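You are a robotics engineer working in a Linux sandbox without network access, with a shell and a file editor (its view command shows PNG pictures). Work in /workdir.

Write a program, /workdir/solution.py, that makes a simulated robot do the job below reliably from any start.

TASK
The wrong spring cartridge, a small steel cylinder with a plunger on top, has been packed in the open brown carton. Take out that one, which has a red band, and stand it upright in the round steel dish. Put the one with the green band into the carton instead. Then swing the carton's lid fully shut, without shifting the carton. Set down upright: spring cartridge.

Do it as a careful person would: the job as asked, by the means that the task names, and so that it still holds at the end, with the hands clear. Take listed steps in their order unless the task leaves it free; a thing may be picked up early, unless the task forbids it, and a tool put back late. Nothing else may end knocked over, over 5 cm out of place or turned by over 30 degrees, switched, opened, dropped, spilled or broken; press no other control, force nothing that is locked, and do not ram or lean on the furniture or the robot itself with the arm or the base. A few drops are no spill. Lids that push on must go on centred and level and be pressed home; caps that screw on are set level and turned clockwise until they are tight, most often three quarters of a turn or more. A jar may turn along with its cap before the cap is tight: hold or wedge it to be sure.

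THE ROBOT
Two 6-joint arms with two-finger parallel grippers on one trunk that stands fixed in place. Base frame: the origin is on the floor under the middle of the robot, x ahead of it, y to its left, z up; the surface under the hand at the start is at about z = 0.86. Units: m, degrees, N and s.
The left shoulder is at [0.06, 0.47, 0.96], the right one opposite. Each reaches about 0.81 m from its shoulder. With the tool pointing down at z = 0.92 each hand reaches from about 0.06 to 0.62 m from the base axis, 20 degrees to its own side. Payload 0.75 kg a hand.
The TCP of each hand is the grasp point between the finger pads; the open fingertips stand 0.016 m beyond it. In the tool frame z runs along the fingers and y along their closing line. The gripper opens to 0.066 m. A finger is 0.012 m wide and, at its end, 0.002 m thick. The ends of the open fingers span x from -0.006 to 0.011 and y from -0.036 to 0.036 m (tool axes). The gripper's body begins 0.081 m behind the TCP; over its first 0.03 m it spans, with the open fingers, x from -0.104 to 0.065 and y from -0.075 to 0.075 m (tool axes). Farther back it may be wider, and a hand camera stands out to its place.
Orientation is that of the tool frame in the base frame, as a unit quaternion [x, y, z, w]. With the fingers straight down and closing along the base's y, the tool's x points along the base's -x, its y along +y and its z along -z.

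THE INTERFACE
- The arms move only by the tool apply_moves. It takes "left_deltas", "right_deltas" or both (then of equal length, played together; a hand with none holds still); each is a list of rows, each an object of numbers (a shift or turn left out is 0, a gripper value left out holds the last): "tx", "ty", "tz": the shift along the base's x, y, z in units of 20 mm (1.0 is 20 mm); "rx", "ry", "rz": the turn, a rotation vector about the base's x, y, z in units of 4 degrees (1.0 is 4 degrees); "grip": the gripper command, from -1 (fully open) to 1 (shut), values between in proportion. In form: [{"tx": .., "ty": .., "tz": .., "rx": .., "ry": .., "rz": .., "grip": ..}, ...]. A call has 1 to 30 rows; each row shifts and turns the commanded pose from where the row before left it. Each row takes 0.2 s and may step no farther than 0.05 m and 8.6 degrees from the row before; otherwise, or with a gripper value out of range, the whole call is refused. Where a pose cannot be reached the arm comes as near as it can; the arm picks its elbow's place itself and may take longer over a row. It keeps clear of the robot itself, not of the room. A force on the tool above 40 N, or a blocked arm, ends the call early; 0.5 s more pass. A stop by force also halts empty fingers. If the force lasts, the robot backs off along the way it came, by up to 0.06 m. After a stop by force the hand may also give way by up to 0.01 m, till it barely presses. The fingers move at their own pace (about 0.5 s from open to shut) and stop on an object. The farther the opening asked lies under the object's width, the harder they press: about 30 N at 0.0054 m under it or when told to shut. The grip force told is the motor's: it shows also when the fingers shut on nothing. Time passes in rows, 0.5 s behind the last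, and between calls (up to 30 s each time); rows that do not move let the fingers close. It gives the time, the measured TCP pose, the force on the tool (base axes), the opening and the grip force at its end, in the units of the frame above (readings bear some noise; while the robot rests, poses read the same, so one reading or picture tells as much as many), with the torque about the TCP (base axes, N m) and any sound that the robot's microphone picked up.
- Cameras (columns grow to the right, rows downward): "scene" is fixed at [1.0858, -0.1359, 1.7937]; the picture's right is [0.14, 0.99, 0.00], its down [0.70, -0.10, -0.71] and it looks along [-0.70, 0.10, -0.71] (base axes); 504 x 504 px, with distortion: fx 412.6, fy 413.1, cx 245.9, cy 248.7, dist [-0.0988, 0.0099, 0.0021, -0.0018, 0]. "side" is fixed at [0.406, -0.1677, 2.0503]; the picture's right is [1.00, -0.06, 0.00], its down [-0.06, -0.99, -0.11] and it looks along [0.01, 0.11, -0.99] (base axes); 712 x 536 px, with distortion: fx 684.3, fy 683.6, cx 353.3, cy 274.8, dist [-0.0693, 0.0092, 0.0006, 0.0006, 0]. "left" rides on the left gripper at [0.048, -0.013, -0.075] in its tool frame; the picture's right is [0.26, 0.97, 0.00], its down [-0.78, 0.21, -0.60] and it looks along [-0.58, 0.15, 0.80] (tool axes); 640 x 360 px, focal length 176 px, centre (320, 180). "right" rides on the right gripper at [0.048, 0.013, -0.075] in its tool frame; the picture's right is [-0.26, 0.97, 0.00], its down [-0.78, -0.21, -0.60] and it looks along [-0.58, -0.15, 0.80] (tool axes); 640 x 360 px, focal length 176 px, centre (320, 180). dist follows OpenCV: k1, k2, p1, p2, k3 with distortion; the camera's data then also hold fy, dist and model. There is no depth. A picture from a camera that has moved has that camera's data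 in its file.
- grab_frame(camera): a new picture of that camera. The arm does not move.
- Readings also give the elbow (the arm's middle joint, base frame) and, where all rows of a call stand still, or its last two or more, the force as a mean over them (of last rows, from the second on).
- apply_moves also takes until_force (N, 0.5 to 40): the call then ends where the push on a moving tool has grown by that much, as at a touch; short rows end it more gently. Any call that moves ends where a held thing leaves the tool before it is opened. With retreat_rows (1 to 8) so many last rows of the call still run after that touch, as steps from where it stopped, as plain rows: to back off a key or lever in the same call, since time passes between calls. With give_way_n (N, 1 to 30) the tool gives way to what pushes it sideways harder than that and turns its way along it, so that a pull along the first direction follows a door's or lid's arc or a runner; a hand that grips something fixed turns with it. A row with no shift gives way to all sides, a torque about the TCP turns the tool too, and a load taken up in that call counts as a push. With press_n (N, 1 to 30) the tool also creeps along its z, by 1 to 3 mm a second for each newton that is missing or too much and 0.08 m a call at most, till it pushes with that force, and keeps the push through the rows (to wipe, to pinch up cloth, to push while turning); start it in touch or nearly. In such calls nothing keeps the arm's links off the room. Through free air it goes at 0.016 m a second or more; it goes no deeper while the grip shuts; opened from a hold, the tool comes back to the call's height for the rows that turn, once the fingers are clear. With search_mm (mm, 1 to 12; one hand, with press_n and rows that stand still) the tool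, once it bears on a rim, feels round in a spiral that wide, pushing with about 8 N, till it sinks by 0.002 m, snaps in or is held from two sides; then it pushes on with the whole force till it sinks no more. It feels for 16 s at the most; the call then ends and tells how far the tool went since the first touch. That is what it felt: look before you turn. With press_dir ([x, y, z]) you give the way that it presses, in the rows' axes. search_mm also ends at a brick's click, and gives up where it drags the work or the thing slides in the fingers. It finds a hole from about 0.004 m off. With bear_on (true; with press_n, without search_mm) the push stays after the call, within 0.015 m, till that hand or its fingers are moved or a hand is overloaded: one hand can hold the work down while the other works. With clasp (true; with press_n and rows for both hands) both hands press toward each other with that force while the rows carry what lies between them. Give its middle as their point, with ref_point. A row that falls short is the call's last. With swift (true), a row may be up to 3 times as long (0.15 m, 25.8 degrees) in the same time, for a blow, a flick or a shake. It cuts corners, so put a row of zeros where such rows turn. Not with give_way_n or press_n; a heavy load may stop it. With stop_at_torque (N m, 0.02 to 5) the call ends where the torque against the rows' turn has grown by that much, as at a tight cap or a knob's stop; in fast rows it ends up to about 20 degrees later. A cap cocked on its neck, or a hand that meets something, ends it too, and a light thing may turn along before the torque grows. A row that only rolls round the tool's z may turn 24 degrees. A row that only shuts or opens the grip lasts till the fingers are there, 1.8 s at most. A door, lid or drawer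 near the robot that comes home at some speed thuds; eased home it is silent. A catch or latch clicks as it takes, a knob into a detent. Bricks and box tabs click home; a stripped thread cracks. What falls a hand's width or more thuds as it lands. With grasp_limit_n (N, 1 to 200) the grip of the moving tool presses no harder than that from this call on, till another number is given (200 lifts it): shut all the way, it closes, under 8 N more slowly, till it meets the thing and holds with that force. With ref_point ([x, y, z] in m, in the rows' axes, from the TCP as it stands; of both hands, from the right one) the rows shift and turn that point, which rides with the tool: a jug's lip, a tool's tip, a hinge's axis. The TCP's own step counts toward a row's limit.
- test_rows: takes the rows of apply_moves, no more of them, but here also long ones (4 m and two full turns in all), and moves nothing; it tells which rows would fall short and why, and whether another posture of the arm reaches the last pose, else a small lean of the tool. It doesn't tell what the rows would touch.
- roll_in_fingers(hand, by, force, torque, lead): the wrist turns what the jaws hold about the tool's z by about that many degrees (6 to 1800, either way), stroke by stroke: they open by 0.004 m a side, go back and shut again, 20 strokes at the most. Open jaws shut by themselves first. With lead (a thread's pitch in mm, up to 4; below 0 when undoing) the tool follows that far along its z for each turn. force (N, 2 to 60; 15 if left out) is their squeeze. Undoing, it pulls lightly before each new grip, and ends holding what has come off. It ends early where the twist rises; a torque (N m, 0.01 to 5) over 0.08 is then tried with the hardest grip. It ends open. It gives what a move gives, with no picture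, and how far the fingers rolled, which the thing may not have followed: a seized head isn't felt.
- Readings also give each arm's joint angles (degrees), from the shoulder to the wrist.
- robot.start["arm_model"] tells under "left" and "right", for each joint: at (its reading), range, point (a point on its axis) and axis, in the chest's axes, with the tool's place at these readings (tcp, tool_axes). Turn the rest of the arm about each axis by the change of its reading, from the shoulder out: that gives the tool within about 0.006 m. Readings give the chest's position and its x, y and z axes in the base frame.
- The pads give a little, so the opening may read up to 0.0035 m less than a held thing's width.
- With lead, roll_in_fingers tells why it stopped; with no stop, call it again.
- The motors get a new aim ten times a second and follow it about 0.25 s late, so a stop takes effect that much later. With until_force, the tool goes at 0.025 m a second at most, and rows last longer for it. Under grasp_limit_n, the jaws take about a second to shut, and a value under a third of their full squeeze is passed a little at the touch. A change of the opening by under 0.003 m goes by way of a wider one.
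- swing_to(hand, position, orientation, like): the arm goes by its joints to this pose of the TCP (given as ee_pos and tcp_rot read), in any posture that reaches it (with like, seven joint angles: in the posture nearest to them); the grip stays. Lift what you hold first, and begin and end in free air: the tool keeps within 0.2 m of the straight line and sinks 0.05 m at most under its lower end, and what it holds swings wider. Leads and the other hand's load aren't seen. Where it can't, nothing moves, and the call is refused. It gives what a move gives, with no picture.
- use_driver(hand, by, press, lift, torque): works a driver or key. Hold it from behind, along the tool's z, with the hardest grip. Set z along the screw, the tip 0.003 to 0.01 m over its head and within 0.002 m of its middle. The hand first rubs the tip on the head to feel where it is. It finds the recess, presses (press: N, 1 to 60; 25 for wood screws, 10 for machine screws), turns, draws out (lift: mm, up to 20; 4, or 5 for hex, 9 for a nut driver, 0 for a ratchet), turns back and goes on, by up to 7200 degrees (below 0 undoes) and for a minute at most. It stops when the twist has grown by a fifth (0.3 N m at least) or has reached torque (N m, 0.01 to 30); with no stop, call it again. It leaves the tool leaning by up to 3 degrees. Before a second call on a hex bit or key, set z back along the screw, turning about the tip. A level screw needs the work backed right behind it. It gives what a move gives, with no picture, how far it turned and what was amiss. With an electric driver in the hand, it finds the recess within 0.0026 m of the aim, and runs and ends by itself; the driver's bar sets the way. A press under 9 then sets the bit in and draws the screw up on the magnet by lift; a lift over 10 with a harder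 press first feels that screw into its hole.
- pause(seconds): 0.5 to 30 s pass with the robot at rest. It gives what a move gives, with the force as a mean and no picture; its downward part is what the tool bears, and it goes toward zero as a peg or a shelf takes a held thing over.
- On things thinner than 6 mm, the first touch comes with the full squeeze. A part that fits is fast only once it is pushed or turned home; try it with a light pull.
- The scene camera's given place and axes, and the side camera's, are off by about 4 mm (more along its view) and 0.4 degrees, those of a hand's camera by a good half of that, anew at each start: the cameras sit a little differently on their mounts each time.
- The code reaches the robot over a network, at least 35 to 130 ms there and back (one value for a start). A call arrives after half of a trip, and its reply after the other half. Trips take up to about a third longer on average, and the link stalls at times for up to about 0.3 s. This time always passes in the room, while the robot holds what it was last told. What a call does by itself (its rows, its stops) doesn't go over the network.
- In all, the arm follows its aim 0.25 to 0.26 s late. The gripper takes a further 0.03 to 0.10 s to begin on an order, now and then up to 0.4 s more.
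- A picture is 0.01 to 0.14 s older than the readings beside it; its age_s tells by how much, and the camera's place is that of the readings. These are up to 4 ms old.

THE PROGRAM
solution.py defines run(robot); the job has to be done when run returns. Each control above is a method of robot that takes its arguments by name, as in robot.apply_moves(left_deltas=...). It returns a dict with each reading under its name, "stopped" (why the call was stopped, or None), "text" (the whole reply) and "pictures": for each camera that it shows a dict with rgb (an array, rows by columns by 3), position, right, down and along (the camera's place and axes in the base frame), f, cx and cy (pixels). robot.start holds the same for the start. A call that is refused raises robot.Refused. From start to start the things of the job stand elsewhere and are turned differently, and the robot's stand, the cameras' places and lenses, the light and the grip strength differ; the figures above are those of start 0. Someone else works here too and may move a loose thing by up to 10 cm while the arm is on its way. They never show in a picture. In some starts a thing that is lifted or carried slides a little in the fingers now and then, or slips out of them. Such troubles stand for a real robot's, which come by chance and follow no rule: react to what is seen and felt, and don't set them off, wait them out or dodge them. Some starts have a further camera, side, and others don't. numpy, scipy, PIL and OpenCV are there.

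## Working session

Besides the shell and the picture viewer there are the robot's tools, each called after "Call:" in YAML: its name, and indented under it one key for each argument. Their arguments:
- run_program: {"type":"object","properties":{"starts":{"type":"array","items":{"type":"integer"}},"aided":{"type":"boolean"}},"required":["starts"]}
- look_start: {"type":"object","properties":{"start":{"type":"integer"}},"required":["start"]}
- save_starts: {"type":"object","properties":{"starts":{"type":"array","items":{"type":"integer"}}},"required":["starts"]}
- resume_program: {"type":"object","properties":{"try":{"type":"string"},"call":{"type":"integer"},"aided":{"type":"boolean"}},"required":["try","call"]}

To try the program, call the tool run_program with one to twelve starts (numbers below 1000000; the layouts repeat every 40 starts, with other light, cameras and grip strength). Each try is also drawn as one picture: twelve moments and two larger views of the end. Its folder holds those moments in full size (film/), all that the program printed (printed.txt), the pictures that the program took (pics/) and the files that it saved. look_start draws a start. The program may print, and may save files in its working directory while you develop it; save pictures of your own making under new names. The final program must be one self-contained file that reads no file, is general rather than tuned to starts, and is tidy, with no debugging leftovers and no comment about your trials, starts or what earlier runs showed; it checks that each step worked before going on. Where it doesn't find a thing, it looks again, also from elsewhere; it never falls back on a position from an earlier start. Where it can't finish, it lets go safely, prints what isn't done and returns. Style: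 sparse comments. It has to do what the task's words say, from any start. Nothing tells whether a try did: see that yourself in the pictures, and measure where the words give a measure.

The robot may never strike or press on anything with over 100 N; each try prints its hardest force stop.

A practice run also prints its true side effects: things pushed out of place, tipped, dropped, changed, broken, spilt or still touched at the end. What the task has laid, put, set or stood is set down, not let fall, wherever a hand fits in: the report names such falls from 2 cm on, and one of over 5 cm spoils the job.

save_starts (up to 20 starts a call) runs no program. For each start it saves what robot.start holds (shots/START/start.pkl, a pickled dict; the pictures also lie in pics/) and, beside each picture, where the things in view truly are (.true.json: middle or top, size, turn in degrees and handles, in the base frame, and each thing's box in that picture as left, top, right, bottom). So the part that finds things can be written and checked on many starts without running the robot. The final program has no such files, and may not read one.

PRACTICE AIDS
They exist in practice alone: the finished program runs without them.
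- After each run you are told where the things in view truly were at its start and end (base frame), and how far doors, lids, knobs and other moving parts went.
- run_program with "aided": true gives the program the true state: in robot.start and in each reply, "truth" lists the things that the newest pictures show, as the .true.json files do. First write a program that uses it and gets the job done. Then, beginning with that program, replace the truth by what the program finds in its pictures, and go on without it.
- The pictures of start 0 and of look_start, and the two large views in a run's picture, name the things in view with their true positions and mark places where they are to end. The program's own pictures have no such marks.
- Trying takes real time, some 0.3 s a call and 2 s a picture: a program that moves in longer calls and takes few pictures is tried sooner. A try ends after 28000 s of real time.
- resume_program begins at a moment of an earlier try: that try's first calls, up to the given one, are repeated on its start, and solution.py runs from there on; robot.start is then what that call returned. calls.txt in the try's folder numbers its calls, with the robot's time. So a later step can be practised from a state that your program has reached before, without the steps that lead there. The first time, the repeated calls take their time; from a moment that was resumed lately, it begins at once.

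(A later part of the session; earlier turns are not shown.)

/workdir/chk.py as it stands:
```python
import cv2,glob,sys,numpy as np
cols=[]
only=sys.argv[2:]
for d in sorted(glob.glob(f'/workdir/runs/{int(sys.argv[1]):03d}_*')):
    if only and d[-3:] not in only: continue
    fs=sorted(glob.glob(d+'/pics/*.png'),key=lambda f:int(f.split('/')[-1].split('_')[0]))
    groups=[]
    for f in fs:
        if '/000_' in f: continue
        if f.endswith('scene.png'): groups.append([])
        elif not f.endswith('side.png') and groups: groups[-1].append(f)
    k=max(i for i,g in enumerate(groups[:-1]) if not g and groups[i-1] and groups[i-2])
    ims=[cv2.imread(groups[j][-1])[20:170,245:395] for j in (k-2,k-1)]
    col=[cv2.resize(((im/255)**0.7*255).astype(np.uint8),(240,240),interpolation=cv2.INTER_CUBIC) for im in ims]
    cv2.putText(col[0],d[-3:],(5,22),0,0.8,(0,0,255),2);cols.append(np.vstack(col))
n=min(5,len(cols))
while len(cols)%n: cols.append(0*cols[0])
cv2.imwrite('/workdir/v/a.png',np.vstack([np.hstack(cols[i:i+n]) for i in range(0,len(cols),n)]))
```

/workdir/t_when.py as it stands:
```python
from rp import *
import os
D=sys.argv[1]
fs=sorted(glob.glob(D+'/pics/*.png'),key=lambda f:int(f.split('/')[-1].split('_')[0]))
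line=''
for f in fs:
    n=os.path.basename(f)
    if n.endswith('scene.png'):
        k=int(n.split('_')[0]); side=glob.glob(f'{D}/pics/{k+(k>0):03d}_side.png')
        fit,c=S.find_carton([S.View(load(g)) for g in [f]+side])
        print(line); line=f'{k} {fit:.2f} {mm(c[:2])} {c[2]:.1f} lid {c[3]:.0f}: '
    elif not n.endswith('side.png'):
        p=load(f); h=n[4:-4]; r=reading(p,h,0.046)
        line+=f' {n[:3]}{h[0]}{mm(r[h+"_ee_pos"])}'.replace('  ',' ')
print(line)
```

View /workdir/v/a.png

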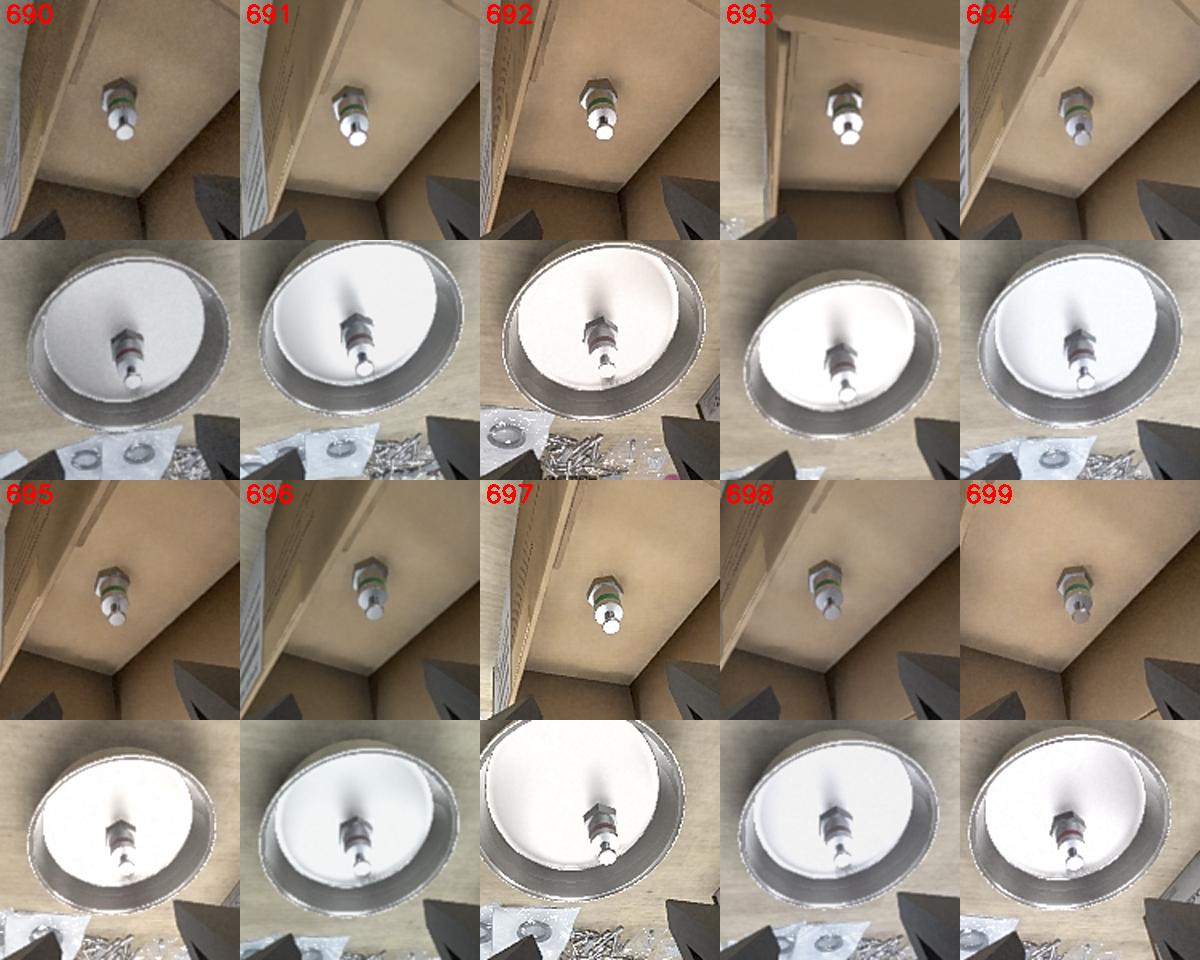

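View /workdir/runs/057_start697/film.png

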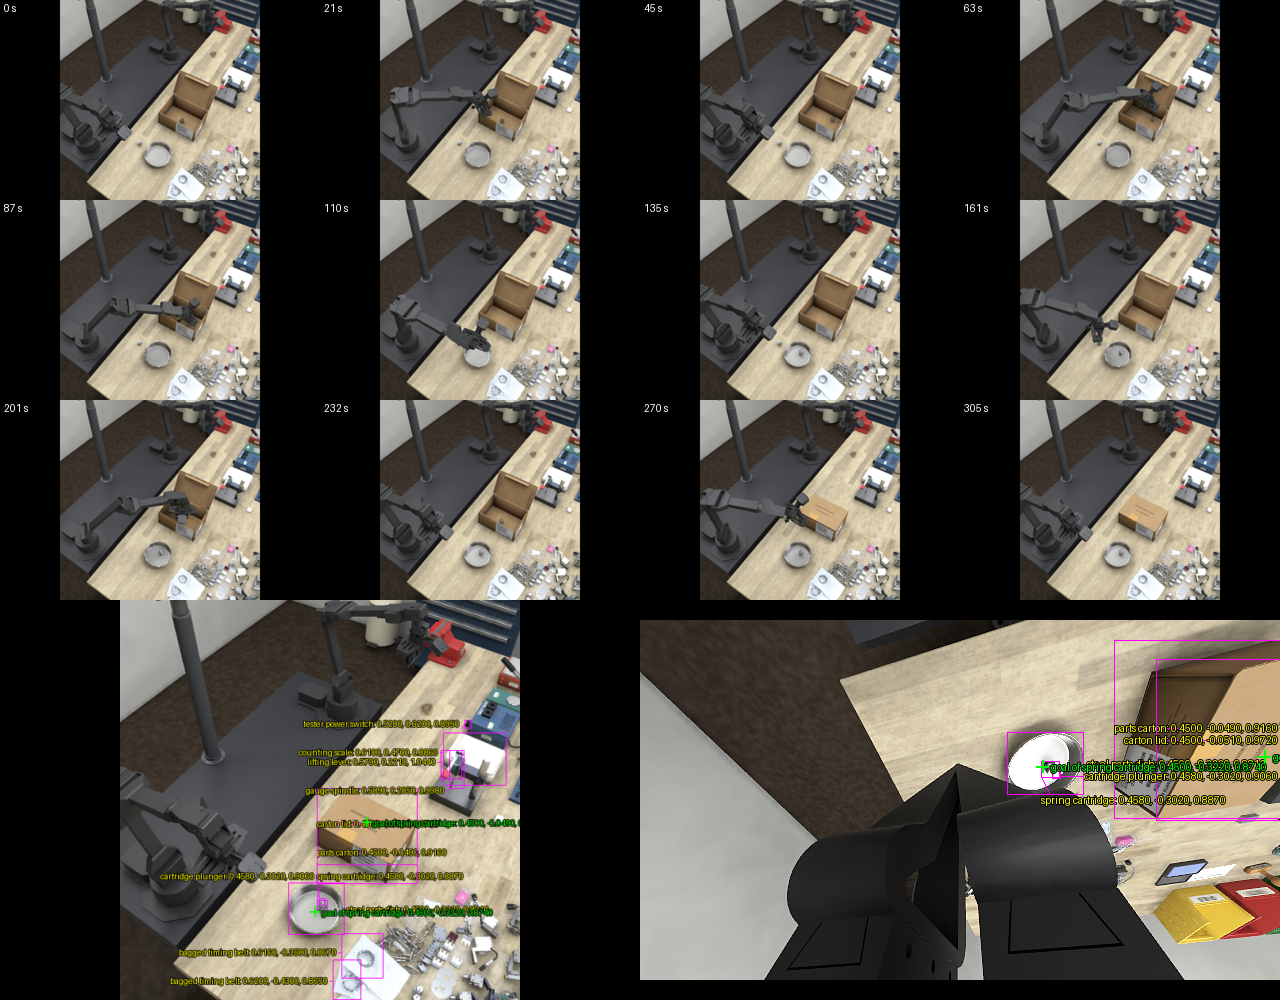

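Call:
run_program:
  starts: [700,701,702,703,704,705,706,707,708,709]

```text
start 700: the program ran to its end; ended at 270 s after 172 calls; force stops 0; side effects: none; picture: runs/058_start700/film.png
truly, at the start (base frame, m): spring cartridge middle [0.45, -0.049, 0.876], turned -90.0 degrees; dish top [0.395, -0.351, 0.874], turned 162.0 degrees; spring cartridge middle [0.232, -0.312, 0.873], turned -59.0 degrees; parts carton middle [0.45, -0.05, 0.916], turned 0.0 degrees; carton lid middle [0.45, 0.061, 1.054], turned to 110.1 degrees (shut 0.0, open 175.0); cartridge plunger middle [0.232, -0.312, 0.892], slid to -0.0 (shut 0.0, open 0.009); steel parts dish middle [0.395, -0.351, 0.881], turned 162.0 degrees; tare key middle [0.52, 0.446, 0.888], slid to -0.0 (shut 0.0, open 0.002); sample key middle [0.52, 0.42, 0.888], slid to -0.0 (shut 0.0, open 0.002); gauge spindle middle [0.589, 0.285, 0.998], slid to -0.0 (shut 0.0, open 0.03); tester power switch middle [0.528, 0.62, 0.895], turned to -35.0 degrees (shut -35.0, open 35.0); lifting lever middle [0.579, 0.221, 1.044], turned to 0.0 degrees (shut 0.0, open 30.0); counting scale middle [0.61, 0.47, 0.886], turned -90.0 degrees; carton tuck flap middle [0.45, 0.077, 1.128], turned to -4.0 degrees (shut -4.0, open 35.0); bagged timing belt middle [0.62, -0.43, 0.865], turned 16.0 degrees; height gauge middle [0.615, 0.285, 0.967], turned -90.0 degrees
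truly, at the end (base frame, m): spring cartridge middle [0.39, -0.342, 0.887], turned -85.0 degrees; dish top [0.395, -0.351, 0.874], turned 162.0 degrees; parts carton middle [0.45, -0.05, 0.916], turned 0.0 degrees; carton lid middle [0.45, -0.051, 0.972], turned to -0.0 degrees (shut 0.0, open 175.0); cartridge plunger middle [0.39, -0.342, 0.906], slid to -0.0 (shut 0.0, open 0.009); steel parts dish middle [0.395, -0.351, 0.881], turned 162.0 degrees; tare key middle [0.52, 0.446, 0.888], slid to -0.0 (shut 0.0, open 0.002); sample key middle [0.52, 0.42, 0.888], slid to -0.0 (shut 0.0, open 0.002); tester power switch middle [0.528, 0.62, 0.895], turned to -35.0 degrees (shut -35.0, open 35.0); gauge spindle middle [0.589, 0.285, 0.998], slid to -0.0 (shut 0.0, open 0.03); lifting lever middle [0.579, 0.221, 1.044], turned to 0.0 degrees (shut 0.0, open 30.0); counting scale middle [0.61, 0.47, 0.886], turned -90.0 degrees; bagged timing belt middle [0.62, -0.43, 0.865], turned 16.0 degrees; height gauge middle [0.615, 0.285, 0.967], turned -90.0 degrees; sensor tester middle [0.61, 0.67, 0.9], turned -90.0 degrees
truly, parts that move: carton lid turns from 0 (shut) to 175 (open) degrees: 110.1 at the start, -0 to 110.2 on the way, -0 at the end; cartridge plunger slides from 0 (shut) to 9 (open) mm: -0 at the start, -0 to -0 on the way, -0 at the end; tare key slides from 0 (shut) to 2 (open) mm: -0 at the start, -0 to -0 on the way, -0 at the end; sample key slides from 0 (shut) to 2 (open) mm: -0 at the start, -0 to -0 on the way, -0 at the end; gauge spindle slides from 0 (shut) to 30 (open) mm: -0 at the start, -0 to -0 on the way, -0 at the end; tester power switch turns from -35 (shut) to 35 (open) degrees: -35 at the start, -35 to -35 on the way, -35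 at the end; lifting lever turns from 0 (shut) to 30 (open) degrees: 0 at the start, 0 to 0 on the way, 0 at the end; carton tuck flap turns from -4 (shut) to 35 (open) degrees: -4 at the start, -4 to 0.7 on the way, -0.6 at the end
Done.

start 701: the program ran to its end; ended at 654 s after 424 calls; force stops 2, the hardest at 40 N; side effects: none; picture: runs/058_start701/film.png
truly, at the start (base frame, m): spring cartridge middle [0.45, -0.049, 0.876], turned -90.0 degrees; dish top [0.432, -0.384, 0.874], turned -157.0 degrees; spring cartridge middle [0.343, -0.252, 0.873], turned 151.0 degrees; parts carton middle [0.45, -0.05, 0.916], turned 0.0 degrees; carton lid middle [0.45, 0.061, 1.054], turned to 110.1 degrees (shut 0.0, open 175.0); steel parts dish middle [0.432, -0.384, 0.881], turned -157.0 degrees; cartridge plunger middle [0.343, -0.252, 0.892], slid to -0.0 (shut 0.0, open 0.009); tare key middle [0.52, 0.446, 0.888], slid to -0.0 (shut 0.0, open 0.002); sample key middle [0.52, 0.42, 0.888], slid to -0.0 (shut 0.0, open 0.002); gauge spindle middle [0.589, 0.285, 0.998], slid to -0.0 (shut 0.0, open 0.03); tester power switch middle [0.528, 0.62, 0.895], turned to -35.0 degrees (shut -35.0, open 35.0); lifting lever middle [0.579, 0.221, 1.044], turned to 0.0 degrees (shut 0.0, open 30.0); counting scale middle [0.61, 0.47, 0.886], turned -90.0 degrees; carton tuck flap middle [0.45, 0.077, 1.128], turned to -4.0 degrees (shut -4.0, open 35.0); bagged timing belt middle [0.62, -0.43, 0.865], turned 16.0 degrees; height gauge middle [0.615, 0.285, 0.967], turned -90.0 degrees
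truly, at the end (base frame, m): spring cartridge middle [0.431, -0.386, 0.887], turned 36.0 degrees; dish top [0.432, -0.384, 0.874], turned -157.0 degrees; parts carton middle [0.455, -0.047, 0.916], turned 0.0 degrees; carton lid middle [0.455, -0.049, 0.972], turned to -0.0 degrees (shut 0.0, open 175.0); cartridge plunger middle [0.431, -0.386, 0.906], slid to -0.0 (shut 0.0, open 0.009); steel parts dish middle [0.432, -0.384, 0.881], turned -157.0 degrees; gauge spindle middle [0.589, 0.285, 0.998], slid to -0.0 (shut 0.0, open 0.03); tester power switch middle [0.528, 0.62, 0.895], turned to -35.0 degrees (shut -35.0, open 35.0); lifting lever middle [0.579, 0.221, 1.044], turned to 0.0 degrees (shut 0.0, open 30.0); counting scale middle [0.61, 0.47, 0.886], turned -90.0 degrees; bagged timing belt middle [0.62, -0.43, 0.865], turned 16.0 degrees; bagged timing belt middle [0.616, -0.358, 0.867], turned -11.0 degrees; height gauge middle [0.615, 0.285, 0.967], turned -90.0 degrees; bagged timing belt middle [0.627, -0.558, 0.865], turned 6.0 degrees
truly, parts that move: carton lid turns from 0 (shut) to 175 (open) degrees: 110.1 at the start, -0 to 110.8 on the way, -0 at the end; cartridge plunger slides from 0 (shut) to 9 (open) mm: -0 at the start, -0 to 3.5 on the way, -0 at the end; tare key slides from 0 (shut) to 2 (open) mm: -0 at the start, -0 to -0 on the way, -0 at the end; sample key slides from 0 (shut) to 2 (open) mm: -0 at the start, -0 to -0 on the way, -0 at the end; gauge spindle slides from 0 (shut) to 30 (open) mm: -0 at the start, -0 to -0 on the way, -0 at the end; tester power switch turns from -35 (shut) to 35 (open) degrees: -35 at the start, -35 to -35 on the way, -35 at the end; lifting lever turns from 0 (shut) to 30 (open) degrees: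 0 at the start, 0 to 0 on the way, 0 at the end; carton tuck flap turns from -4 (shut) to 35 (open) degrees: -4 at the start, -4 to 0.8 on the way, -0.6 at the end
Trying again: the cartridge slipped out of the fingers.
Trying again: stopped in row 1 (right hand): the held thing left the tool; the commanded pose is now the measured one.
Trying again: stopped in row 4 (right hand): the held thing left the tool; the commanded pose is now the measured one.
Trying again: the cartridge slipped out of the fingers.
Trying again: stopped in row 3 (left hand): the force on the tool passed its limit at 40 N (the readings are from after the stop); the commanded pose is now the measured one.
Trying again: stopped in row 2 (left hand): the force on the tool passed its limit at 40 N (the readings are from after the stop); the commanded pose is now the measured one.
Done.

start 702: the program ran to its end; ended at 288 s after 181 calls; force stops 0; side effects: none; picture: runs/058_start702/film.png
truly, at the start (base frame, m): spring cartridge middle [0.45, -0.049, 0.876], turned -90.0 degrees; dish top [0.457, -0.309, 0.874], turned -108.0 degrees; spring cartridge middle [0.24, -0.264, 0.873], turned -44.0 degrees; parts carton middle [0.45, -0.05, 0.916], turned 0.0 degrees; carton lid middle [0.45, 0.061, 1.054], turned to 110.1 degrees (shut 0.0, open 175.0); cartridge plunger middle [0.24, -0.264, 0.892], slid to -0.0 (shut 0.0, open 0.009); tare key middle [0.52, 0.446, 0.888], slid to -0.0 (shut 0.0, open 0.002); sample key middle [0.52, 0.42, 0.888], slid to -0.0 (shut 0.0, open 0.002); steel parts dish middle [0.457, -0.309, 0.881], turned -108.0 degrees; gauge zero key middle [0.579, 0.285, 0.985], slid to -0.0 (shut 0.0, open 0.002); gauge spindle middle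 [0.589, 0.285, 0.998], slid to -0.0 (shut 0.0, open 0.03); tester power switch middle [0.528, 0.62, 0.895], turned to -35.0 degrees (shut -35.0, open 35.0); lifting lever middle [0.579, 0.221, 1.044], turned to 0.0 degrees (shut 0.0, open 30.0); counting scale middle [0.61, 0.47, 0.886], turned -90.0 degrees; carton tuck flap middle [0.45, 0.077, 1.128], turned to -4.0 degrees (shut -4.0, open 35.0); bagged timing belt middle [0.62, -0.43, 0.865], turned 16.0 degrees
truly, at the end (base frame, m): spring cartridge middle [0.45, -0.302, 0.887], turned -66.0 degrees; dish top [0.457, -0.309, 0.874], turned -108.0 degrees; parts carton middle [0.45, -0.05, 0.916], turned 0.0 degrees; carton lid middle [0.45, -0.051, 0.972], turned to -0.0 degrees (shut 0.0, open 175.0); cartridge plunger middle [0.45, -0.302, 0.906], slid to -0.0 (shut 0.0, open 0.009); tare key middle [0.52, 0.446, 0.888], slid to -0.0 (shut 0.0, open 0.002); sample key middle [0.52, 0.42, 0.888], slid to -0.0 (shut 0.0, open 0.002); steel parts dish middle [0.457, -0.309, 0.881], turned -108.0 degrees; gauge zero key middle [0.579, 0.285, 0.985], slid to -0.0 (shut 0.0, open 0.002); tester power switch middle [0.528, 0.62, 0.895], turned to -35.0 degrees (shut -35.0, open 35.0); gauge spindle middle [0.589, 0.285, 0.998], slid to -0.0 (shut 0.0, open 0.03); lifting lever middle [0.579, 0.221, 1.044], turned to 0.0 degrees (shut 0.0, open 30.0); counting scale middle [0.61, 0.47, 0.886], turned -90.0 degrees; bagged timing belt middle [0.62, -0.43, 0.865], turned 16.0 degrees; bagged timing belt middle [0.616, -0.358, 0.867], turned -11.0 degrees; height gauge middle [0.615, 0.285, 0.967], turned -90.0 degrees
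truly, parts that move: carton lid turns from 0 (shut) to 175 (open) degrees: 110.1 at the start, -0 to 110.2 on the way, -0 at the end; cartridge plunger slides from 0 (shut) to 9 (open) mm: -0 at the start, -0 to -0 on the way, -0 at the end; tare key slides from 0 (shut) to 2 (open) mm: -0 at the start, -0 to -0 on the way, -0 at the end; sample key slides from 0 (shut) to 2 (open) mm: -0 at the start, -0 to -0 on the way, -0 at the end; gauge zero key slides from 0 (shut) to 2 (open) mm: -0 at the start, -0 to -0 on the way, -0 at the end; gauge spindle slides from 0 (shut) to 30 (open) mm: -0 at the start, -0 to -0 on the way, -0 at the end; tester power switch turns from -35 (shut) to 35 (open) degrees: -35 at the start, -35 to -35 on the way, -35 at the end; lifting lever turns from 0 (shut) to 30 (open) degrees: 0 at the start, 0 to 0 on the way, 0 at the end
Trying again: the cartridge is out of sight.
Done.

start 703: the program ran to its end; ended at 252 s after 165 calls; force stops 0; side effects: none; picture: runs/058_start703/film.png
truly, at the start (base frame, m): spring cartridge middle [0.45, -0.049, 0.876], turned -90.0 degrees; dish top [0.476, -0.34, 0.874], turned -96.0 degrees; spring cartridge middle [0.326, -0.347, 0.873], turned 100.0 degrees; parts carton middle [0.45, -0.05, 0.916], turned 0.0 degrees; carton lid middle [0.45, 0.061, 1.054], turned to 110.1 degrees (shut 0.0, open 175.0); cartridge plunger middle [0.326, -0.347, 0.892], slid to -0.0 (shut 0.0, open 0.009); tare key middle [0.52, 0.446, 0.888], slid to -0.0 (shut 0.0, open 0.002); sample key middle [0.52, 0.42, 0.888], slid to -0.0 (shut 0.0, open 0.002); steel parts dish middle [0.476, -0.34, 0.881], turned -96.0 degrees; gauge zero key middle [0.579, 0.285, 0.985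], slid to -0.0 (shut 0.0, open 0.002); gauge spindle middle [0.589, 0.285, 0.998], slid to -0.0 (shut 0.0, open 0.03); tester power switch middle [0.528, 0.62, 0.895], turned to -35.0 degrees (shut -35.0, open 35.0); lifting lever middle [0.579, 0.221, 1.044], turned to 0.0 degrees (shut 0.0, open 30.0); counting scale middle [0.61, 0.47, 0.886], turned -90.0 degrees; carton tuck flap middle [0.45, 0.077, 1.128], turned to -4.0 degrees (shut -4.0, open 35.0); bagged timing belt middle [0.62, -0.43, 0.865], turned 16.0 degrees
truly, at the end (base frame, m): spring cartridge middle [0.473, -0.34, 0.887], turned -92.0 degrees; dish top [0.476, -0.34, 0.874], turned -96.0 degrees; parts carton middle [0.45, -0.05, 0.916], turned 0.0 degrees; carton lid middle [0.45, -0.051, 0.972], turned to -0.0 degrees (shut 0.0, open 175.0); cartridge plunger middle [0.473, -0.34, 0.906], slid to -0.0 (shut 0.0, open 0.009); tare key middle [0.52, 0.446, 0.888], slid to -0.0 (shut 0.0, open 0.002); sample key middle [0.52, 0.42, 0.888], slid to -0.0 (shut 0.0, open 0.002); steel parts dish middle [0.476, -0.34, 0.881], turned -96.0 degrees; gauge zero key middle [0.579, 0.285, 0.985], slid to -0.0 (shut 0.0, open 0.002); gauge spindle middle [0.589, 0.285, 0.998], slid to -0.0 (shut 0.0, open 0.03); tester power switch middle [0.528, 0.62, 0.895], turned to -35.0 degrees (shut -35.0, open 35.0); lifting lever middle [0.579, 0.221, 1.044], turned to 0.0 degrees (shut 0.0, open 30.0); counting scale middle [0.61, 0.47, 0.886], turned -90.0 degrees; bagged timing belt middle [0.62, -0.43, 0.865], turned 16.0 degrees; height gauge middle [0.615, 0.285, 0.967], turned -90.0 degrees; bagged timing belt middle [0.616, -0.358, 0.867], turned -11.0 degrees
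truly, parts that move: carton lid turns from 0 (shut) to 175 (open) degrees: 110.1 at the start, -0 to 110.2 on the way, -0 at the end; cartridge plunger slides from 0 (shut) to 9 (open) mm: -0 at the start, -0 to -0 on the way, -0 at the end; tare key slides from 0 (shut) to 2 (open) mm: -0 at the start, -0 to -0 on the way, -0 at the end; sample key slides from 0 (shut) to 2 (open) mm: -0 at the start, -0 to -0 on the way, -0 at the end; gauge zero key slides from 0 (shut) to 2 (open) mm: -0 at the start, -0 to -0 on the way, -0 at the end; gauge spindle slides from 0 (shut) to 30 (open) mm: -0 at the start, -0 to -0 on the way, -0 at the end; tester power switch turns from -35 (shut) to 35 (open) degrees: -35 at the start, -35 to -35 on the way, -35 at the end; lifting lever turns from 0 (shut) to 30 (open) degrees: 0 at the start, 0 to 0 on the way, 0 at the end
Done.

start 704: the program ran to its end; ended at 265 s after 169 calls; force stops 0; side effects: none; picture: runs/058_start704/film.png
truly, at the start (base frame, m): spring cartridge middle [0.45, -0.099, 0.876], turned -90.0 degrees; dish top [0.471, -0.337, 0.874], turned -83.0 degrees; spring cartridge middle [0.336, -0.228, 0.873], turned 141.0 degrees; parts carton middle [0.45, -0.1, 0.916], turned 0.0 degrees; carton lid middle [0.45, 0.011, 1.054], turned to 110.1 degrees (shut 0.0, open 175.0); tare key middle [0.52, 0.396, 0.888], slid to -0.0 (shut 0.0, open 0.002); steel parts dish middle [0.471, -0.337, 0.881], turned -83.0 degrees; cartridge plunger middle [0.336, -0.228, 0.892], slid to -0.0 (shut 0.0, open 0.009); tester power switch middle [0.528, 0.57, 0.895], turned to -35.0 degrees (shut -35.0, open 35.0); sample key middle [0.52, 0.37, 0.888], slid to -0.0 (shut 0.0,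 open 0.002); gauge zero key middle [0.579, 0.235, 0.985], slid to -0.0 (shut 0.0, open 0.002); gauge spindle middle [0.589, 0.235, 0.998], slid to -0.0 (shut 0.0, open 0.03); counting scale middle [0.61, 0.42, 0.886], turned -90.0 degrees; lifting lever middle [0.579, 0.171, 1.044], turned to 0.0 degrees (shut 0.0, open 30.0); sensor tester middle [0.61, 0.62, 0.9], turned -90.0 degrees; bagged timing belt middle [0.62, -0.48, 0.865], turned 16.0 degrees
truly, at the end (base frame, m): spring cartridge middle [0.472, -0.336, 0.887], turned -88.0 degrees; dish top [0.471, -0.337, 0.874], turned -83.0 degrees; parts carton middle [0.45, -0.1, 0.916], turned 0.0 degrees; carton lid middle [0.45, -0.101, 0.972], turned to -0.0 degrees (shut 0.0, open 175.0); cartridge plunger middle [0.472, -0.336, 0.906], slid to -0.0 (shut 0.0, open 0.009); steel parts dish middle [0.471, -0.337, 0.881], turned -83.0 degrees; tare key middle [0.52, 0.396, 0.888], slid to -0.0 (shut 0.0, open 0.002); tester power switch middle [0.528, 0.57, 0.895], turned to -35.0 degrees (shut -35.0, open 35.0); sample key middle [0.52, 0.37, 0.888], slid to -0.0 (shut 0.0, open 0.002); gauge zero key middle [0.579, 0.235, 0.985], slid to -0.0 (shut 0.0, open 0.002); gauge spindle middle [0.589, 0.235, 0.998], slid to -0.0 (shut 0.0, open 0.03); counting scale middle [0.61, 0.42, 0.886], turned -90.0 degrees; lifting lever middle [0.579, 0.171, 1.044], turned to 0.0 degrees (shut 0.0, open 30.0); sensor tester middle [0.61, 0.62, 0.9], turned -90.0 degrees; bagged timing belt middle [0.62, -0.48, 0.865], turned 16.0 degrees; bagged timing belt middle [0.616, -0.408, 0.867], turned -11.0 degrees
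truly, parts that move: carton lid turns from 0 (shut) to 175 (open) degrees: 110.1 at the start, -0 to 110.2 on the way, -0 at the end; tare key slides from 0 (shut) to 2 (open) mm: -0 at the start, -0 to -0 on the way, -0 at the end; cartridge plunger slides from 0 (shut) to 9 (open) mm: -0 at the start, -0 to -0 on the way, -0 at the end; tester power switch turns from -35 (shut) to 35 (open) degrees: -35 at the start, -35 to -35 on the way, -35 at the end; sample key slides from 0 (shut) to 2 (open) mm: -0 at the start, -0 to -0 on the way, -0 at the end; gauge zero key slides from 0 (shut) to 2 (open) mm: -0 at the start, -0 to -0 on the way, -0 at the end; gauge spindle slides from 0 (shut) to 30 (open) mm: -0 at the start, -0 to -0 on the way, -0 at the end; lifting lever turns from 0 (shut) to 30 (open) degrees: 0 at the start, 0 to 0 on the way, 0 at the end
Done.

start 705: the program ran to its end; ended at 303 s after 204 calls; force stops 0; side effects: none; picture: runs/058_start705/film.png
truly, at the start (base frame, m): spring cartridge middle [0.45, -0.049, 0.876], turned -90.0 degrees; dish top [0.393, -0.369, 0.874], turned 164.0 degrees; spring cartridge middle [0.318, -0.189, 0.873], turned 28.0 degrees; parts carton middle [0.45, -0.05, 0.916], turned 0.0 degrees; carton lid middle [0.45, 0.061, 1.054], turned to 110.1 degrees (shut 0.0, open 175.0); steel parts dish middle [0.393, -0.369, 0.881], turned 164.0 degrees; tare key middle [0.52, 0.446, 0.888], slid to -0.0 (shut 0.0, open 0.002); sample key middle [0.52, 0.42, 0.888], slid to -0.0 (shut 0.0, open 0.002); gauge zero key middle [0.579, 0.285, 0.985], slid to -0.0 (shut 0.0, open 0.002); gauge spindle middle [0.589, 0.285, 0.998], slid to -0.0 (shut 0.0, open 0.03); tester power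 switch middle [0.528, 0.62, 0.895], turned to -35.0 degrees (shut -35.0, open 35.0); cartridge plunger middle [0.318, -0.189, 0.892], slid to -0.0 (shut 0.0, open 0.009); lifting lever middle [0.579, 0.221, 1.044], turned to 0.0 degrees (shut 0.0, open 30.0); counting scale middle [0.61, 0.47, 0.886], turned -90.0 degrees; carton tuck flap middle [0.45, 0.077, 1.128], turned to -4.0 degrees (shut -4.0, open 35.0); bagged timing belt middle [0.62, -0.43, 0.865], turned 16.0 degrees
truly, at the end (base frame, m): spring cartridge middle [0.394, -0.366, 0.887], turned -75.0 degrees; dish top [0.393, -0.369, 0.874], turned 164.0 degrees; parts carton middle [0.449, -0.048, 0.916], turned 0.0 degrees; carton lid middle [0.449, -0.05, 0.972], turned to -0.0 degrees (shut 0.0, open 175.0); cartridge plunger middle [0.394, -0.366, 0.906], slid to -0.0 (shut 0.0, open 0.009); steel parts dish middle [0.393, -0.369, 0.881], turned 164.0 degrees; tare key middle [0.52, 0.446, 0.888], slid to -0.0 (shut 0.0, open 0.002); sample key middle [0.52, 0.42, 0.888], slid to -0.0 (shut 0.0, open 0.002); gauge zero key middle [0.579, 0.285, 0.985], slid to -0.0 (shut 0.0, open 0.002); tester power switch middle [0.528, 0.62, 0.895], turned to -35.0 degrees (shut -35.0, open 35.0); gauge spindle middle [0.589, 0.285, 0.998], slid to -0.0 (shut 0.0, open 0.03); lifting lever middle [0.579, 0.221, 1.044], turned to 0.0 degrees (shut 0.0, open 30.0); counting scale middle [0.61, 0.47, 0.886], turned -90.0 degrees; bagged timing belt middle [0.62, -0.43, 0.865], turned 16.0 degrees; bagged timing belt middle [0.616, -0.358, 0.867], turned -11.0 degrees; height gauge middle [0.615, 0.285, 0.967], turned -90.0 degrees
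truly, parts that move: carton lid turns from 0 (shut) to 175 (open) degrees: 110.1 at the start, -0 to 110.3 on the way, -0 at the end; tare key slides from 0 (shut) to 2 (open) mm: -0 at the start, -0 to -0 on the way, -0 at the end; sample key slides from 0 (shut) to 2 (open) mm: -0 at the start, -0 to -0 on the way, -0 at the end; gauge zero key slides from 0 (shut) to 2 (open) mm: -0 at the start, -0 to -0 on the way, -0 at the end; gauge spindle slides from 0 (shut) to 30 (open) mm: -0 at the start, -0 to -0 on the way, -0 at the end; tester power switch turns from -35 (shut) to 35 (open) degrees: -35 at the start, -35 to -35 on the way, -35 at the end; cartridge plunger slides from 0 (shut) to 9 (open) mm: -0 at the start, -0 to -0 on the way, -0 at the end; lifting lever turns from 0 (shut) to 30 (open) degrees: 0 at the start, 0 to 0 on the way, 0 at the end
Trying again: the cartridge is out of sight.
Done.

start 706: the program ran to its end; ended at 256 s after 176 calls; force stops 0; side effects: none; picture: runs/058_start706/film.png
truly, at the start (base frame, m): spring cartridge middle [0.5, -0.099, 0.876], turned -90.0 degrees; dish top [0.506, -0.372, 0.874], turned -95.0 degrees; spring cartridge middle [0.39, -0.331, 0.873], turned 79.0 degrees; parts carton middle [0.5, -0.1, 0.916], turned 0.0 degrees; carton lid middle [0.5, 0.011, 1.054], turned to 110.1 degrees (shut 0.0, open 175.0); cartridge plunger middle [0.39, -0.331, 0.892], slid to -0.0 (shut 0.0, open 0.009); steel parts dish middle [0.506, -0.372, 0.881], turned -95.0 degrees; tare key middle [0.57, 0.396, 0.888], slid to -0.0 (shut 0.0, open 0.002); tester power switch middle [0.578, 0.57, 0.895], turned to -35.0 degrees (shut -35.0, open 35.0); sample key middle [0.57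, 0.37, 0.888], slid to -0.0 (shut 0.0, open 0.002); gauge zero key middle [0.629, 0.235, 0.985], slid to -0.0 (shut 0.0, open 0.002); gauge spindle middle [0.639, 0.235, 0.998], slid to -0.0 (shut 0.0, open 0.03)
truly, at the end (base frame, m): spring cartridge middle [0.503, -0.372, 0.887], turned -90.0 degrees; dish top [0.506, -0.372, 0.874], turned -95.0 degrees; parts carton middle [0.5, -0.099, 0.916], turned 0.0 degrees; carton lid middle [0.5, -0.101, 0.972], turned to -0.0 degrees (shut 0.0, open 175.0); cartridge plunger middle [0.503, -0.372, 0.906], slid to -0.0 (shut 0.0, open 0.009); steel parts dish middle [0.506, -0.372, 0.881], turned -95.0 degrees; tare key middle [0.57, 0.396, 0.888], slid to -0.0 (shut 0.0, open 0.002); tester power switch middle [0.578, 0.57, 0.895], turned to -35.0 degrees (shut -35.0, open 35.0); sample key middle [0.57, 0.37, 0.888], slid to -0.0 (shut 0.0, open 0.002); gauge zero key middle [0.629, 0.235, 0.985], slid to -0.0 (shut 0.0, open 0.002); gauge spindle middle [0.639, 0.235, 0.998], slid to -0.0 (shut 0.0, open 0.03); counting scale middle [0.66, 0.42, 0.886], turned -90.0 degrees
truly, parts that move: carton lid turns from 0 (shut) to 175 (open) degrees: 110.1 at the start, -0 to 110.2 on the way, -0 at the end; cartridge plunger slides from 0 (shut) to 9 (open) mm: -0 at the start, -0 to 2.4 on the way, -0 at the end; tare key slides from 0 (shut) to 2 (open) mm: -0 at the start, -0 to -0 on the way, -0 at the end; tester power switch turns from -35 (shut) to 35 (open) degrees: -35 at the start, -35 to -35 on the way, -35 at the end; sample key slides from 0 (shut) to 2 (open) mm: -0 at the start, -0 to -0 on the way, -0 at the end; gauge zero key slides from 0 (shut) to 2 (open) mm: -0 at the start, -0 to -0 on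 the way, -0 at the end; gauge spindle slides from 0 (shut) to 30 (open) mm: -0 at the start, -0 to -0 on the way, -0 at the end; carton tuck flap turns from -4 (shut) to 35 (open) degrees: -4 at the start, -4 to 0.4 on the way, -0.6 at the end
Done.

start 707: the program ran to its end; ended at 284 s after 192 calls; force stops 6, the hardest at 40 N; side effects: none; picture: runs/058_start707/film.png
truly, at the start (base frame, m): spring cartridge middle [0.45, 0.001, 0.876], turned -90.0 degrees; dish top [0.44, -0.276, 0.874], turned -21.0 degrees; spring cartridge middle [0.315, -0.268, 0.873], turned 170.0 degrees; parts carton middle [0.45, 0.0, 0.916], turned 0.0 degrees; carton lid middle [0.45, 0.111, 1.054], turned to 110.1 degrees (shut 0.0, open 175.0); cartridge plunger middle [0.315, -0.268, 0.892], slid to -0.0 (shut 0.0, open 0.009); sample key middle [0.52, 0.47, 0.888], slid to -0.0 (shut 0.0, open 0.002); tare key middle [0.52, 0.496, 0.888], slid to -0.0 (shut 0.0, open 0.002); gauge zero key middle [0.579, 0.335, 0.985], slid to -0.0 (shut 0.0, open 0.002); gauge spindle middle [0.589, 0.335, 0.998], slid to -0.0 (shut 0.0, open 0.03); lifting lever middle [0.579, 0.271, 1.044], turned to 0.0 degrees (shut 0.0, open 30.0); steel parts dish middle [0.44, -0.276, 0.881], turned -21.0 degrees; carton tuck flap middle [0.45, 0.127, 1.128], turned to -4.0 degrees (shut -4.0, open 35.0); tester power switch middle [0.528, 0.67, 0.895], turned to -35.0 degrees (shut -35.0, open 35.0); counting scale middle [0.61, 0.52, 0.886], turned -90.0 degrees; height gauge middle [0.615, 0.335, 0.967], turned -90.0 degrees
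truly, at the end (base frame, m): spring cartridge middle [0.441, -0.275, 0.887], turned -37.0 degrees; dish top [0.44, -0.276, 0.874], turned -21.0 degrees; parts carton middle [0.45, 0.0, 0.916], turned 0.0 degrees; carton lid middle [0.45, -0.001, 0.972], turned to -0.0 degrees (shut 0.0, open 175.0); cartridge plunger middle [0.441, -0.275, 0.906], slid to -0.0 (shut 0.0, open 0.009); sample key middle [0.52, 0.47, 0.888], slid to -0.0 (shut 0.0, open 0.002); tare key middle [0.52, 0.496, 0.888], slid to -0.0 (shut 0.0, open 0.002); gauge zero key middle [0.579, 0.335, 0.985], slid to -0.0 (shut 0.0, open 0.002); gauge spindle middle [0.589, 0.335, 0.998], slid to -0.0 (shut 0.0, open 0.03); lifting lever middle [0.579, 0.271, 1.044], turned to 0.0 degrees (shut 0.0, open 30.0); steel parts dish middle [0.44, -0.276, 0.881], turned -21.0 degrees; tester power switch middle [0.528, 0.67, 0.895], turned to -35.0 degrees (shut -35.0, open 35.0); counting scale middle [0.61, 0.52, 0.886], turned -90.0 degrees; height gauge middle [0.615, 0.335, 0.967], turned -90.0 degrees; bagged timing belt middle [0.627, -0.508, 0.865], turned 6.0 degrees; bagged timing belt middle [0.62, -0.38, 0.865], turned 16.0 degrees
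truly, parts that move: carton lid turns from 0 (shut) to 175 (open) degrees: 110.1 at the start, 0 to 110.1 on the way, -0 at the end; cartridge plunger slides from 0 (shut) to 9 (open) mm: -0 at the start, -0 to -0 on the way, -0 at the end; sample key slides from 0 (shut) to 2 (open) mm: -0 at the start, -0 to -0 on the way, -0 at the end; tare key slides from 0 (shut) to 2 (open) mm: -0 at the start, -0 to -0 on the way, -0 at the end; gauge zero key slides from 0 (shut) to 2 (open) mm: -0 at the start, -0 to -0 on the way, -0 at the end; gauge spindle slides from 0 (shut) to 30 (open) mm: -0 at the start, -0 to -0 on the way, -0 at the end; lifting lever turns from 0 (shut) to 30 (open) degrees: 0 at the start, 0 to 0 on the way, 0 at the end; carton tuck flap turns from -4 (shut) to 35 (open) degrees: -4 at the start, -4 to 0.9 on the way, -0.6 at the end
Trying again: stopped in row 2 (right hand): the force on the tool passed its limit at 40 N (the readings are from after the stop); the commanded pose is now the measured one.
Trying again: stopped in row 3 (right hand): the force on the tool passed its limit at 40 N (the readings are from after the stop); the commanded pose is now the measured one.
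Trying again: stopped in row 3 (right hand): the force on the tool passed its limit at 40 N (the readings are from after the stop); the commanded pose is now the measured one.
Trying again: stopped in row 3 (right hand): the force on the tool passed its limit at 40 N (the readings are from after the stop); the commanded pose is now the measured one.
Trying again: stopped in row 3 (right hand): the force on the tool passed its limit at 40 N (the readings are from after the stop); the commanded pose is now the measured one.
Trying again: stopped in row 3 (right hand): the force on the tool passed its limit at 40 N (the readings are from after the stop); the commanded pose is now the measured one.
Done.

start 708: the program ran to its end; ended at 300 s after 199 calls; force stops 0; side effects: none; picture: runs/058_start708/film.png
truly, at the start (base frame, m): spring cartridge middle [0.45, -0.049, 0.876], turned -90.0 degrees; dish top [0.419, -0.305, 0.874], turned -75.0 degrees; spring cartridge middle [0.245, -0.216, 0.873], turned -124.0 degrees; parts carton middle [0.45, -0.05, 0.916], turned 0.0 degrees; carton lid middle [0.45, 0.061, 1.054], turned to 110.1 degrees (shut 0.0, open 175.0); tare key middle [0.52, 0.446, 0.888], slid to -0.0 (shut 0.0, open 0.002); steel parts dish middle [0.419, -0.305, 0.881], turned -75.0 degrees; sample key middle [0.52, 0.42, 0.888], slid to -0.0 (shut 0.0, open 0.002); cartridge plunger middle [0.245, -0.216, 0.892], slid to -0.0 (shut 0.0, open 0.009); gauge zero key middle [0.579, 0.285, 0.985], slid to -0.0 (shut 0.0, open 0.002); tester power switch middle [0.528, 0.62, 0.895], turned to -35.0 degrees (shut -35.0, open 35.0); gauge spindle middle [0.589, 0.285, 0.998], slid to -0.0 (shut 0.0, open 0.03);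 lifting lever middle [0.579, 0.221, 1.044], turned to 0.0 degrees (shut 0.0, open 30.0); counting scale middle [0.61, 0.47, 0.886], turned -90.0 degrees; carton tuck flap middle [0.45, 0.077, 1.128], turned to -4.0 degrees (shut -4.0, open 35.0); bagged timing belt middle [0.62, -0.43, 0.865], turned 16.0 degrees
truly, at the end (base frame, m): spring cartridge middle [0.418, -0.305, 0.887], turned -87.0 degrees; dish top [0.42, -0.305, 0.874], turned -76.0 degrees; parts carton middle [0.45, -0.05, 0.916], turned 0.0 degrees; carton lid middle [0.45, -0.051, 0.972], turned to -0.0 degrees (shut 0.0, open 175.0); cartridge plunger middle [0.418, -0.305, 0.906], slid to -0.0 (shut 0.0, open 0.009); tare key middle [0.52, 0.446, 0.888], slid to -0.0 (shut 0.0, open 0.002); sample key middle [0.52, 0.42, 0.888], slid to -0.0 (shut 0.0, open 0.002); steel parts dish middle [0.42, -0.305, 0.881], turned -76.0 degrees; gauge zero key middle [0.579, 0.285, 0.985], slid to -0.0 (shut 0.0, open 0.002); tester power switch middle [0.528, 0.62, 0.895], turned to -35.0 degrees (shut -35.0, open 35.0); gauge spindle middle [0.589, 0.285, 0.998], slid to -0.0 (shut 0.0, open 0.03); lifting lever middle [0.579, 0.221, 1.044], turned to 0.0 degrees (shut 0.0, open 30.0); counting scale middle [0.61, 0.47, 0.886], turned -90.0 degrees; bagged timing belt middle [0.62, -0.43, 0.865], turned 16.0 degrees; height gauge middle [0.615, 0.285, 0.967], turned -90.0 degrees; sensor tester middle [0.61, 0.67, 0.9], turned -90.0 degrees
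truly, parts that move: carton lid turns from 0 (shut) to 175 (open) degrees: 110.1 at the start, -0 to 110.2 on the way, -0 at the end; tare key slides from 0 (shut) to 2 (open) mm: -0 at the start, -0 to -0 on the way, -0 at the end; sample key slides from 0 (shut) to 2 (open) mm: -0 at the start, -0 to -0 on the way, -0 at the end; cartridge plunger slides from 0 (shut) to 9 (open) mm: -0 at the start, -0 to -0 on the way, -0 at the end; gauge zero key slides from 0 (shut) to 2 (open) mm: -0 at the start, -0 to -0 on the way, -0 at the end; tester power switch turns from -35 (shut) to 35 (open) degrees: -35 at the start, -35 to -35 on the way, -35 at the end; gauge spindle slides from 0 (shut) to 30 (open) mm: -0 at the start, -0 to -0 on the way, -0 at the end; lifting lever turns from 0 (shut) to 30 (open) degrees: 0 at the start, 0 to 0 on the way, 0 at the end
Trying again: the cartridge slipped out of the fingers.
Done.

start 709: the program ran to its end; ended at 267 s after 176 calls; force stops 0; side effects: none; picture: runs/058_start709/film.png
truly, at the start (base frame, m): spring cartridge middle [0.45, -0.049, 0.876], turned -90.0 degrees; dish top [0.398, -0.344, 0.874], turned -161.0 degrees; spring cartridge middle [0.301, -0.164, 0.873], turned -103.0 degrees; parts carton middle [0.45, -0.05, 0.916], turned 0.0 degrees; carton lid middle [0.45, 0.061, 1.054], turned to 110.1 degrees (shut 0.0, open 175.0); steel parts dish middle [0.398, -0.344, 0.881], turned -161.0 degrees; tare key middle [0.52, 0.446, 0.888], slid to -0.0 (shut 0.0, open 0.002); sample key middle [0.52, 0.42, 0.888], slid to -0.0 (shut 0.0, open 0.002); gauge zero key middle [0.579, 0.285, 0.985], slid to -0.0 (shut 0.0, open 0.002); gauge spindle middle [0.589,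 0.285, 0.998], slid to -0.0 (shut 0.0, open 0.03); tester power switch middle [0.528, 0.62, 0.895], turned to -35.0 degrees (shut -35.0, open 35.0); lifting lever middle [0.579, 0.221, 1.044], turned to 0.0 degrees (shut 0.0, open 30.0); test key middle [0.535, 0.654, 0.894], slid to -0.0 (shut 0.0, open 0.002); cartridge plunger middle [0.301, -0.164, 0.892], slid to -0.0 (shut 0.0, open 0.009); counting scale middle [0.61, 0.47, 0.886], turned -90.0 degrees; carton tuck flap middle [0.45, 0.077, 1.128], turned to -4.0 degrees (shut -4.0, open 35.0)
truly, at the end (base frame, m): spring cartridge middle [0.399, -0.344, 0.887], turned -89.0 degrees; dish top [0.398, -0.344, 0.874], turned -161.0 degrees; parts carton middle [0.45, -0.05, 0.916], turned 0.0 degrees; carton lid middle [0.45, -0.051, 0.972], turned to -0.0 degrees (shut 0.0, open 175.0); cartridge plunger middle [0.399, -0.344, 0.906], slid to -0.0 (shut 0.0, open 0.009); steel parts dish middle [0.398, -0.344, 0.881], turned -161.0 degrees; tare key middle [0.52, 0.446, 0.888], slid to -0.0 (shut 0.0, open 0.002); sample key middle [0.52, 0.42, 0.888], slid to -0.0 (shut 0.0, open 0.002); gauge zero key middle [0.579, 0.285, 0.985], slid to -0.0 (shut 0.0, open 0.002); gauge spindle middle [0.589, 0.285, 0.998], slid to -0.0 (shut 0.0, open 0.03); tester power switch middle [0.528, 0.62, 0.895], turned to -35.0 degrees (shut -35.0, open 35.0); lifting lever middle [0.579, 0.221, 1.044], turned to 0.0 degrees (shut 0.0, open 30.0); test key middle [0.535, 0.654, 0.894], slid to -0.0 (shut 0.0, open 0.002); counting scale middle [0.61, 0.47, 0.886], turned -90.0 degrees; bagged timing belt middle [0.62, -0.43, 0.865], turned 16.0 degrees; bagged timing belt middle [0.616, -0.358, 0.867], turned -11.0 degrees
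truly, parts that move: carton lid turns from 0 (shut) to 175 (open) degrees: 110.1 at the start, -0 to 110.2 on the way, -0 at the end; tare key slides from 0 (shut) to 2 (open) mm: -0 at the start, -0 to -0 on the way, -0 at the end; sample key slides from 0 (shut) to 2 (open) mm: -0 at the start, -0 to -0 on the way, -0 at the end; gauge zero key slides from 0 (shut) to 2 (open) mm: -0 at the start, -0 to -0 on the way, -0 at the end; gauge spindle slides from 0 (shut) to 30 (open) mm: -0 at the start, -0 to -0 on the way, -0 at the end; tester power switch turns from -35 (shut) to 35 (open) degrees: -35 at the start, -35 to -35 on the way, -35 at the end; lifting lever turns from 0 (shut) to 30 (open) degrees: 0 at the start, 0 to 0 on the way, 0 at the end; test key slides from 0 (shut) to 2 (open) mm: -0 at the start, -0 to -0 on the way, -0 at the end
Done.
```

```bash
cd /workdir && cmp solution.py old/solution_v35_final.py && echo same; python chk.py 58; python t_when.py runs/058_start707 | cut -c1-260; echo; python t_when.py runs/058_start701 | cut -c1-260
```

```text
same

0 0.67 [450  10] 0.1 lid 104:  000l[ 299 469 1158] 000r[ 299 -470 1158]
1 0.68 [451   9] 0.2 lid 104:  006r[ 398 -53 1022] 009r[ 248 -318 1020] 011r[ 397 -67 1021] 017r[ 443  -6 1025] 020r[447 -4 980] 025r[450 -3 931] 030r[447 -2 893]
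37 0.48 [451  10] 0.4 lid 104: 
40 0.47 [452   9] -0.0 lid 104: 
46 0.52 [452   9] 0.2 lid 108: 
49 0.52 [451   8] -0.5 lid 110: 
55 0.48 [452   8] 0.2 lid 104: 
61 0.51 [452   9] 0.1 lid 108: 
68 0.68 [451   9] 0.1 lid 104:  073r[ 442 -272 1057] 078r[ 438 -278 1002] 080r[ 438 -278 955] 082r[ 437 -278 925]
96 0.67 [450   9] -0.2 lid 104:  100r[ 363 -315 1036]
103 0.68 [450   9] -0.2 lid 104:  106r[ 252 -321 1018] 111r[ 317 -269 1025] 114r[ 317 -271 980] 117r[ 316 -271 934] 121r[ 313 -270 890] 132r[ 409 -21 1053] 139r[432 15 977] 144r[440 19 932] 149r[444 16 912]
173 0.68 [451   9] 0.1 lid 104:  177r[ 392 -51 1020]
180 0.68 [451   9] 0.1 lid 104:  183r[ 367 -316 1033]
185 0.66 [450   9] -0.2 lid 104: 
198 0.47 [452   9] 0.2 lid 20:  200r[ 402 -152 1074]
219 0.40 [450  17] -0.1 lid 20:  221r[ 401 -161 1074]


0 0.74 [449 -50] -0.2 lid 110:  000l[ 302 470 1158] 000r[ 301 -471 1159]
1 0.75 [449 -50] -0.2 lid 110:  006r[ 394 -110 1023] 009r[ 275 -304 1025] 012r[ 394 -104 1030] 016r[ 437 -47 1024] 020r[445 -41 981] 026r[446 -34 936] 032r[448 -40 900] 036r[448 -39 897]
47 0.74 [449 -50] -0.2 lid 110:  053r[ 393 -97 1033] 057r[ 406 -24 1028] 061r[406 -28 973] 067r[405 -23 937] 073r[407 -25 886] 075r[407 -21 888]
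98 0.58 [453 -47] -1.0 lid 108: 
103 0.74 [451 -47] -0.6 lid 110:  107r[ 350 -114 1033] 115l[ 452 -53 1022] 120l[464 -65 983] 126l[468 -76 934]
147 0.74 [451 -48] -0.5 lid 110:  151r[ 383 -106 1025] 159r[ 459 -107 1028] 168r[454 -80 986] 172r[457 -68 939] 177r[461 -61 890] 198r[ 343 -133 1053] 210r[ 267 -142 971] 213r[ 267 -141 920] 216r[ 270 -138 892]
237 0.75 [455 -47] -0.3 lid 110:  240r[ 224 -213 1023] 244r[ 274 -145 1021] 247r[ 272 -144 975] 250r[ 264 -138 933] 253r[ 258 -138 893] 255r[ 258 -139 890] 271r[ 350 -223 1061] 275r[ 296 -223 969] 280r[ 274 -223 933] 284r[ 272 -222 904]
303 0.75 [455 -47] -0.3 lid 110:  306r[ 216 -287 1022] 309r[ 274 -235 1023] 312r[ 277 -237 985] 314r[ 274 -236 941] 318r[ 274 -237 895] 324r[ 274 -236 889] 334r[ 433 -387 1052] 337r[ 432 -387 1006] 339r[ 435 -386 963] 342r[ 436 -385 931]
356 0.75 [455 -47] -0.3 lid 110:  359r[ 350 -403 1032]
361 0.75 [455 -47] -0.3 lid 110:  365r[ 278 -304 1023] 369r[ 351 -242 1028] 374r[ 351 -244 983] 376r[ 349 -243 938] 378r[ 346 -245 893] 384r[ 347 -245 888] 387r[ 349 -244 889] 393r[ 438 -63 1052] 399r[440 -50 979] 403r[447 -47 943] 406r[455 -44 908]
419 0.75 [455 -47] -0.3 lid 110:  423r[ 395 -109 1028]
425 0.75 [455 -47] -0.3 lid 110:  429r[ 348 -405 1034]
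431 0.75 [455 -47] -0.3 lid 110: 
442 0.57 [456 -47] -0.4 lid 20:  444r[ 403 -205 1081]
462 0.56 [456 -48] -0.1 lid 20:  464r[ 403 -203 1074]
```

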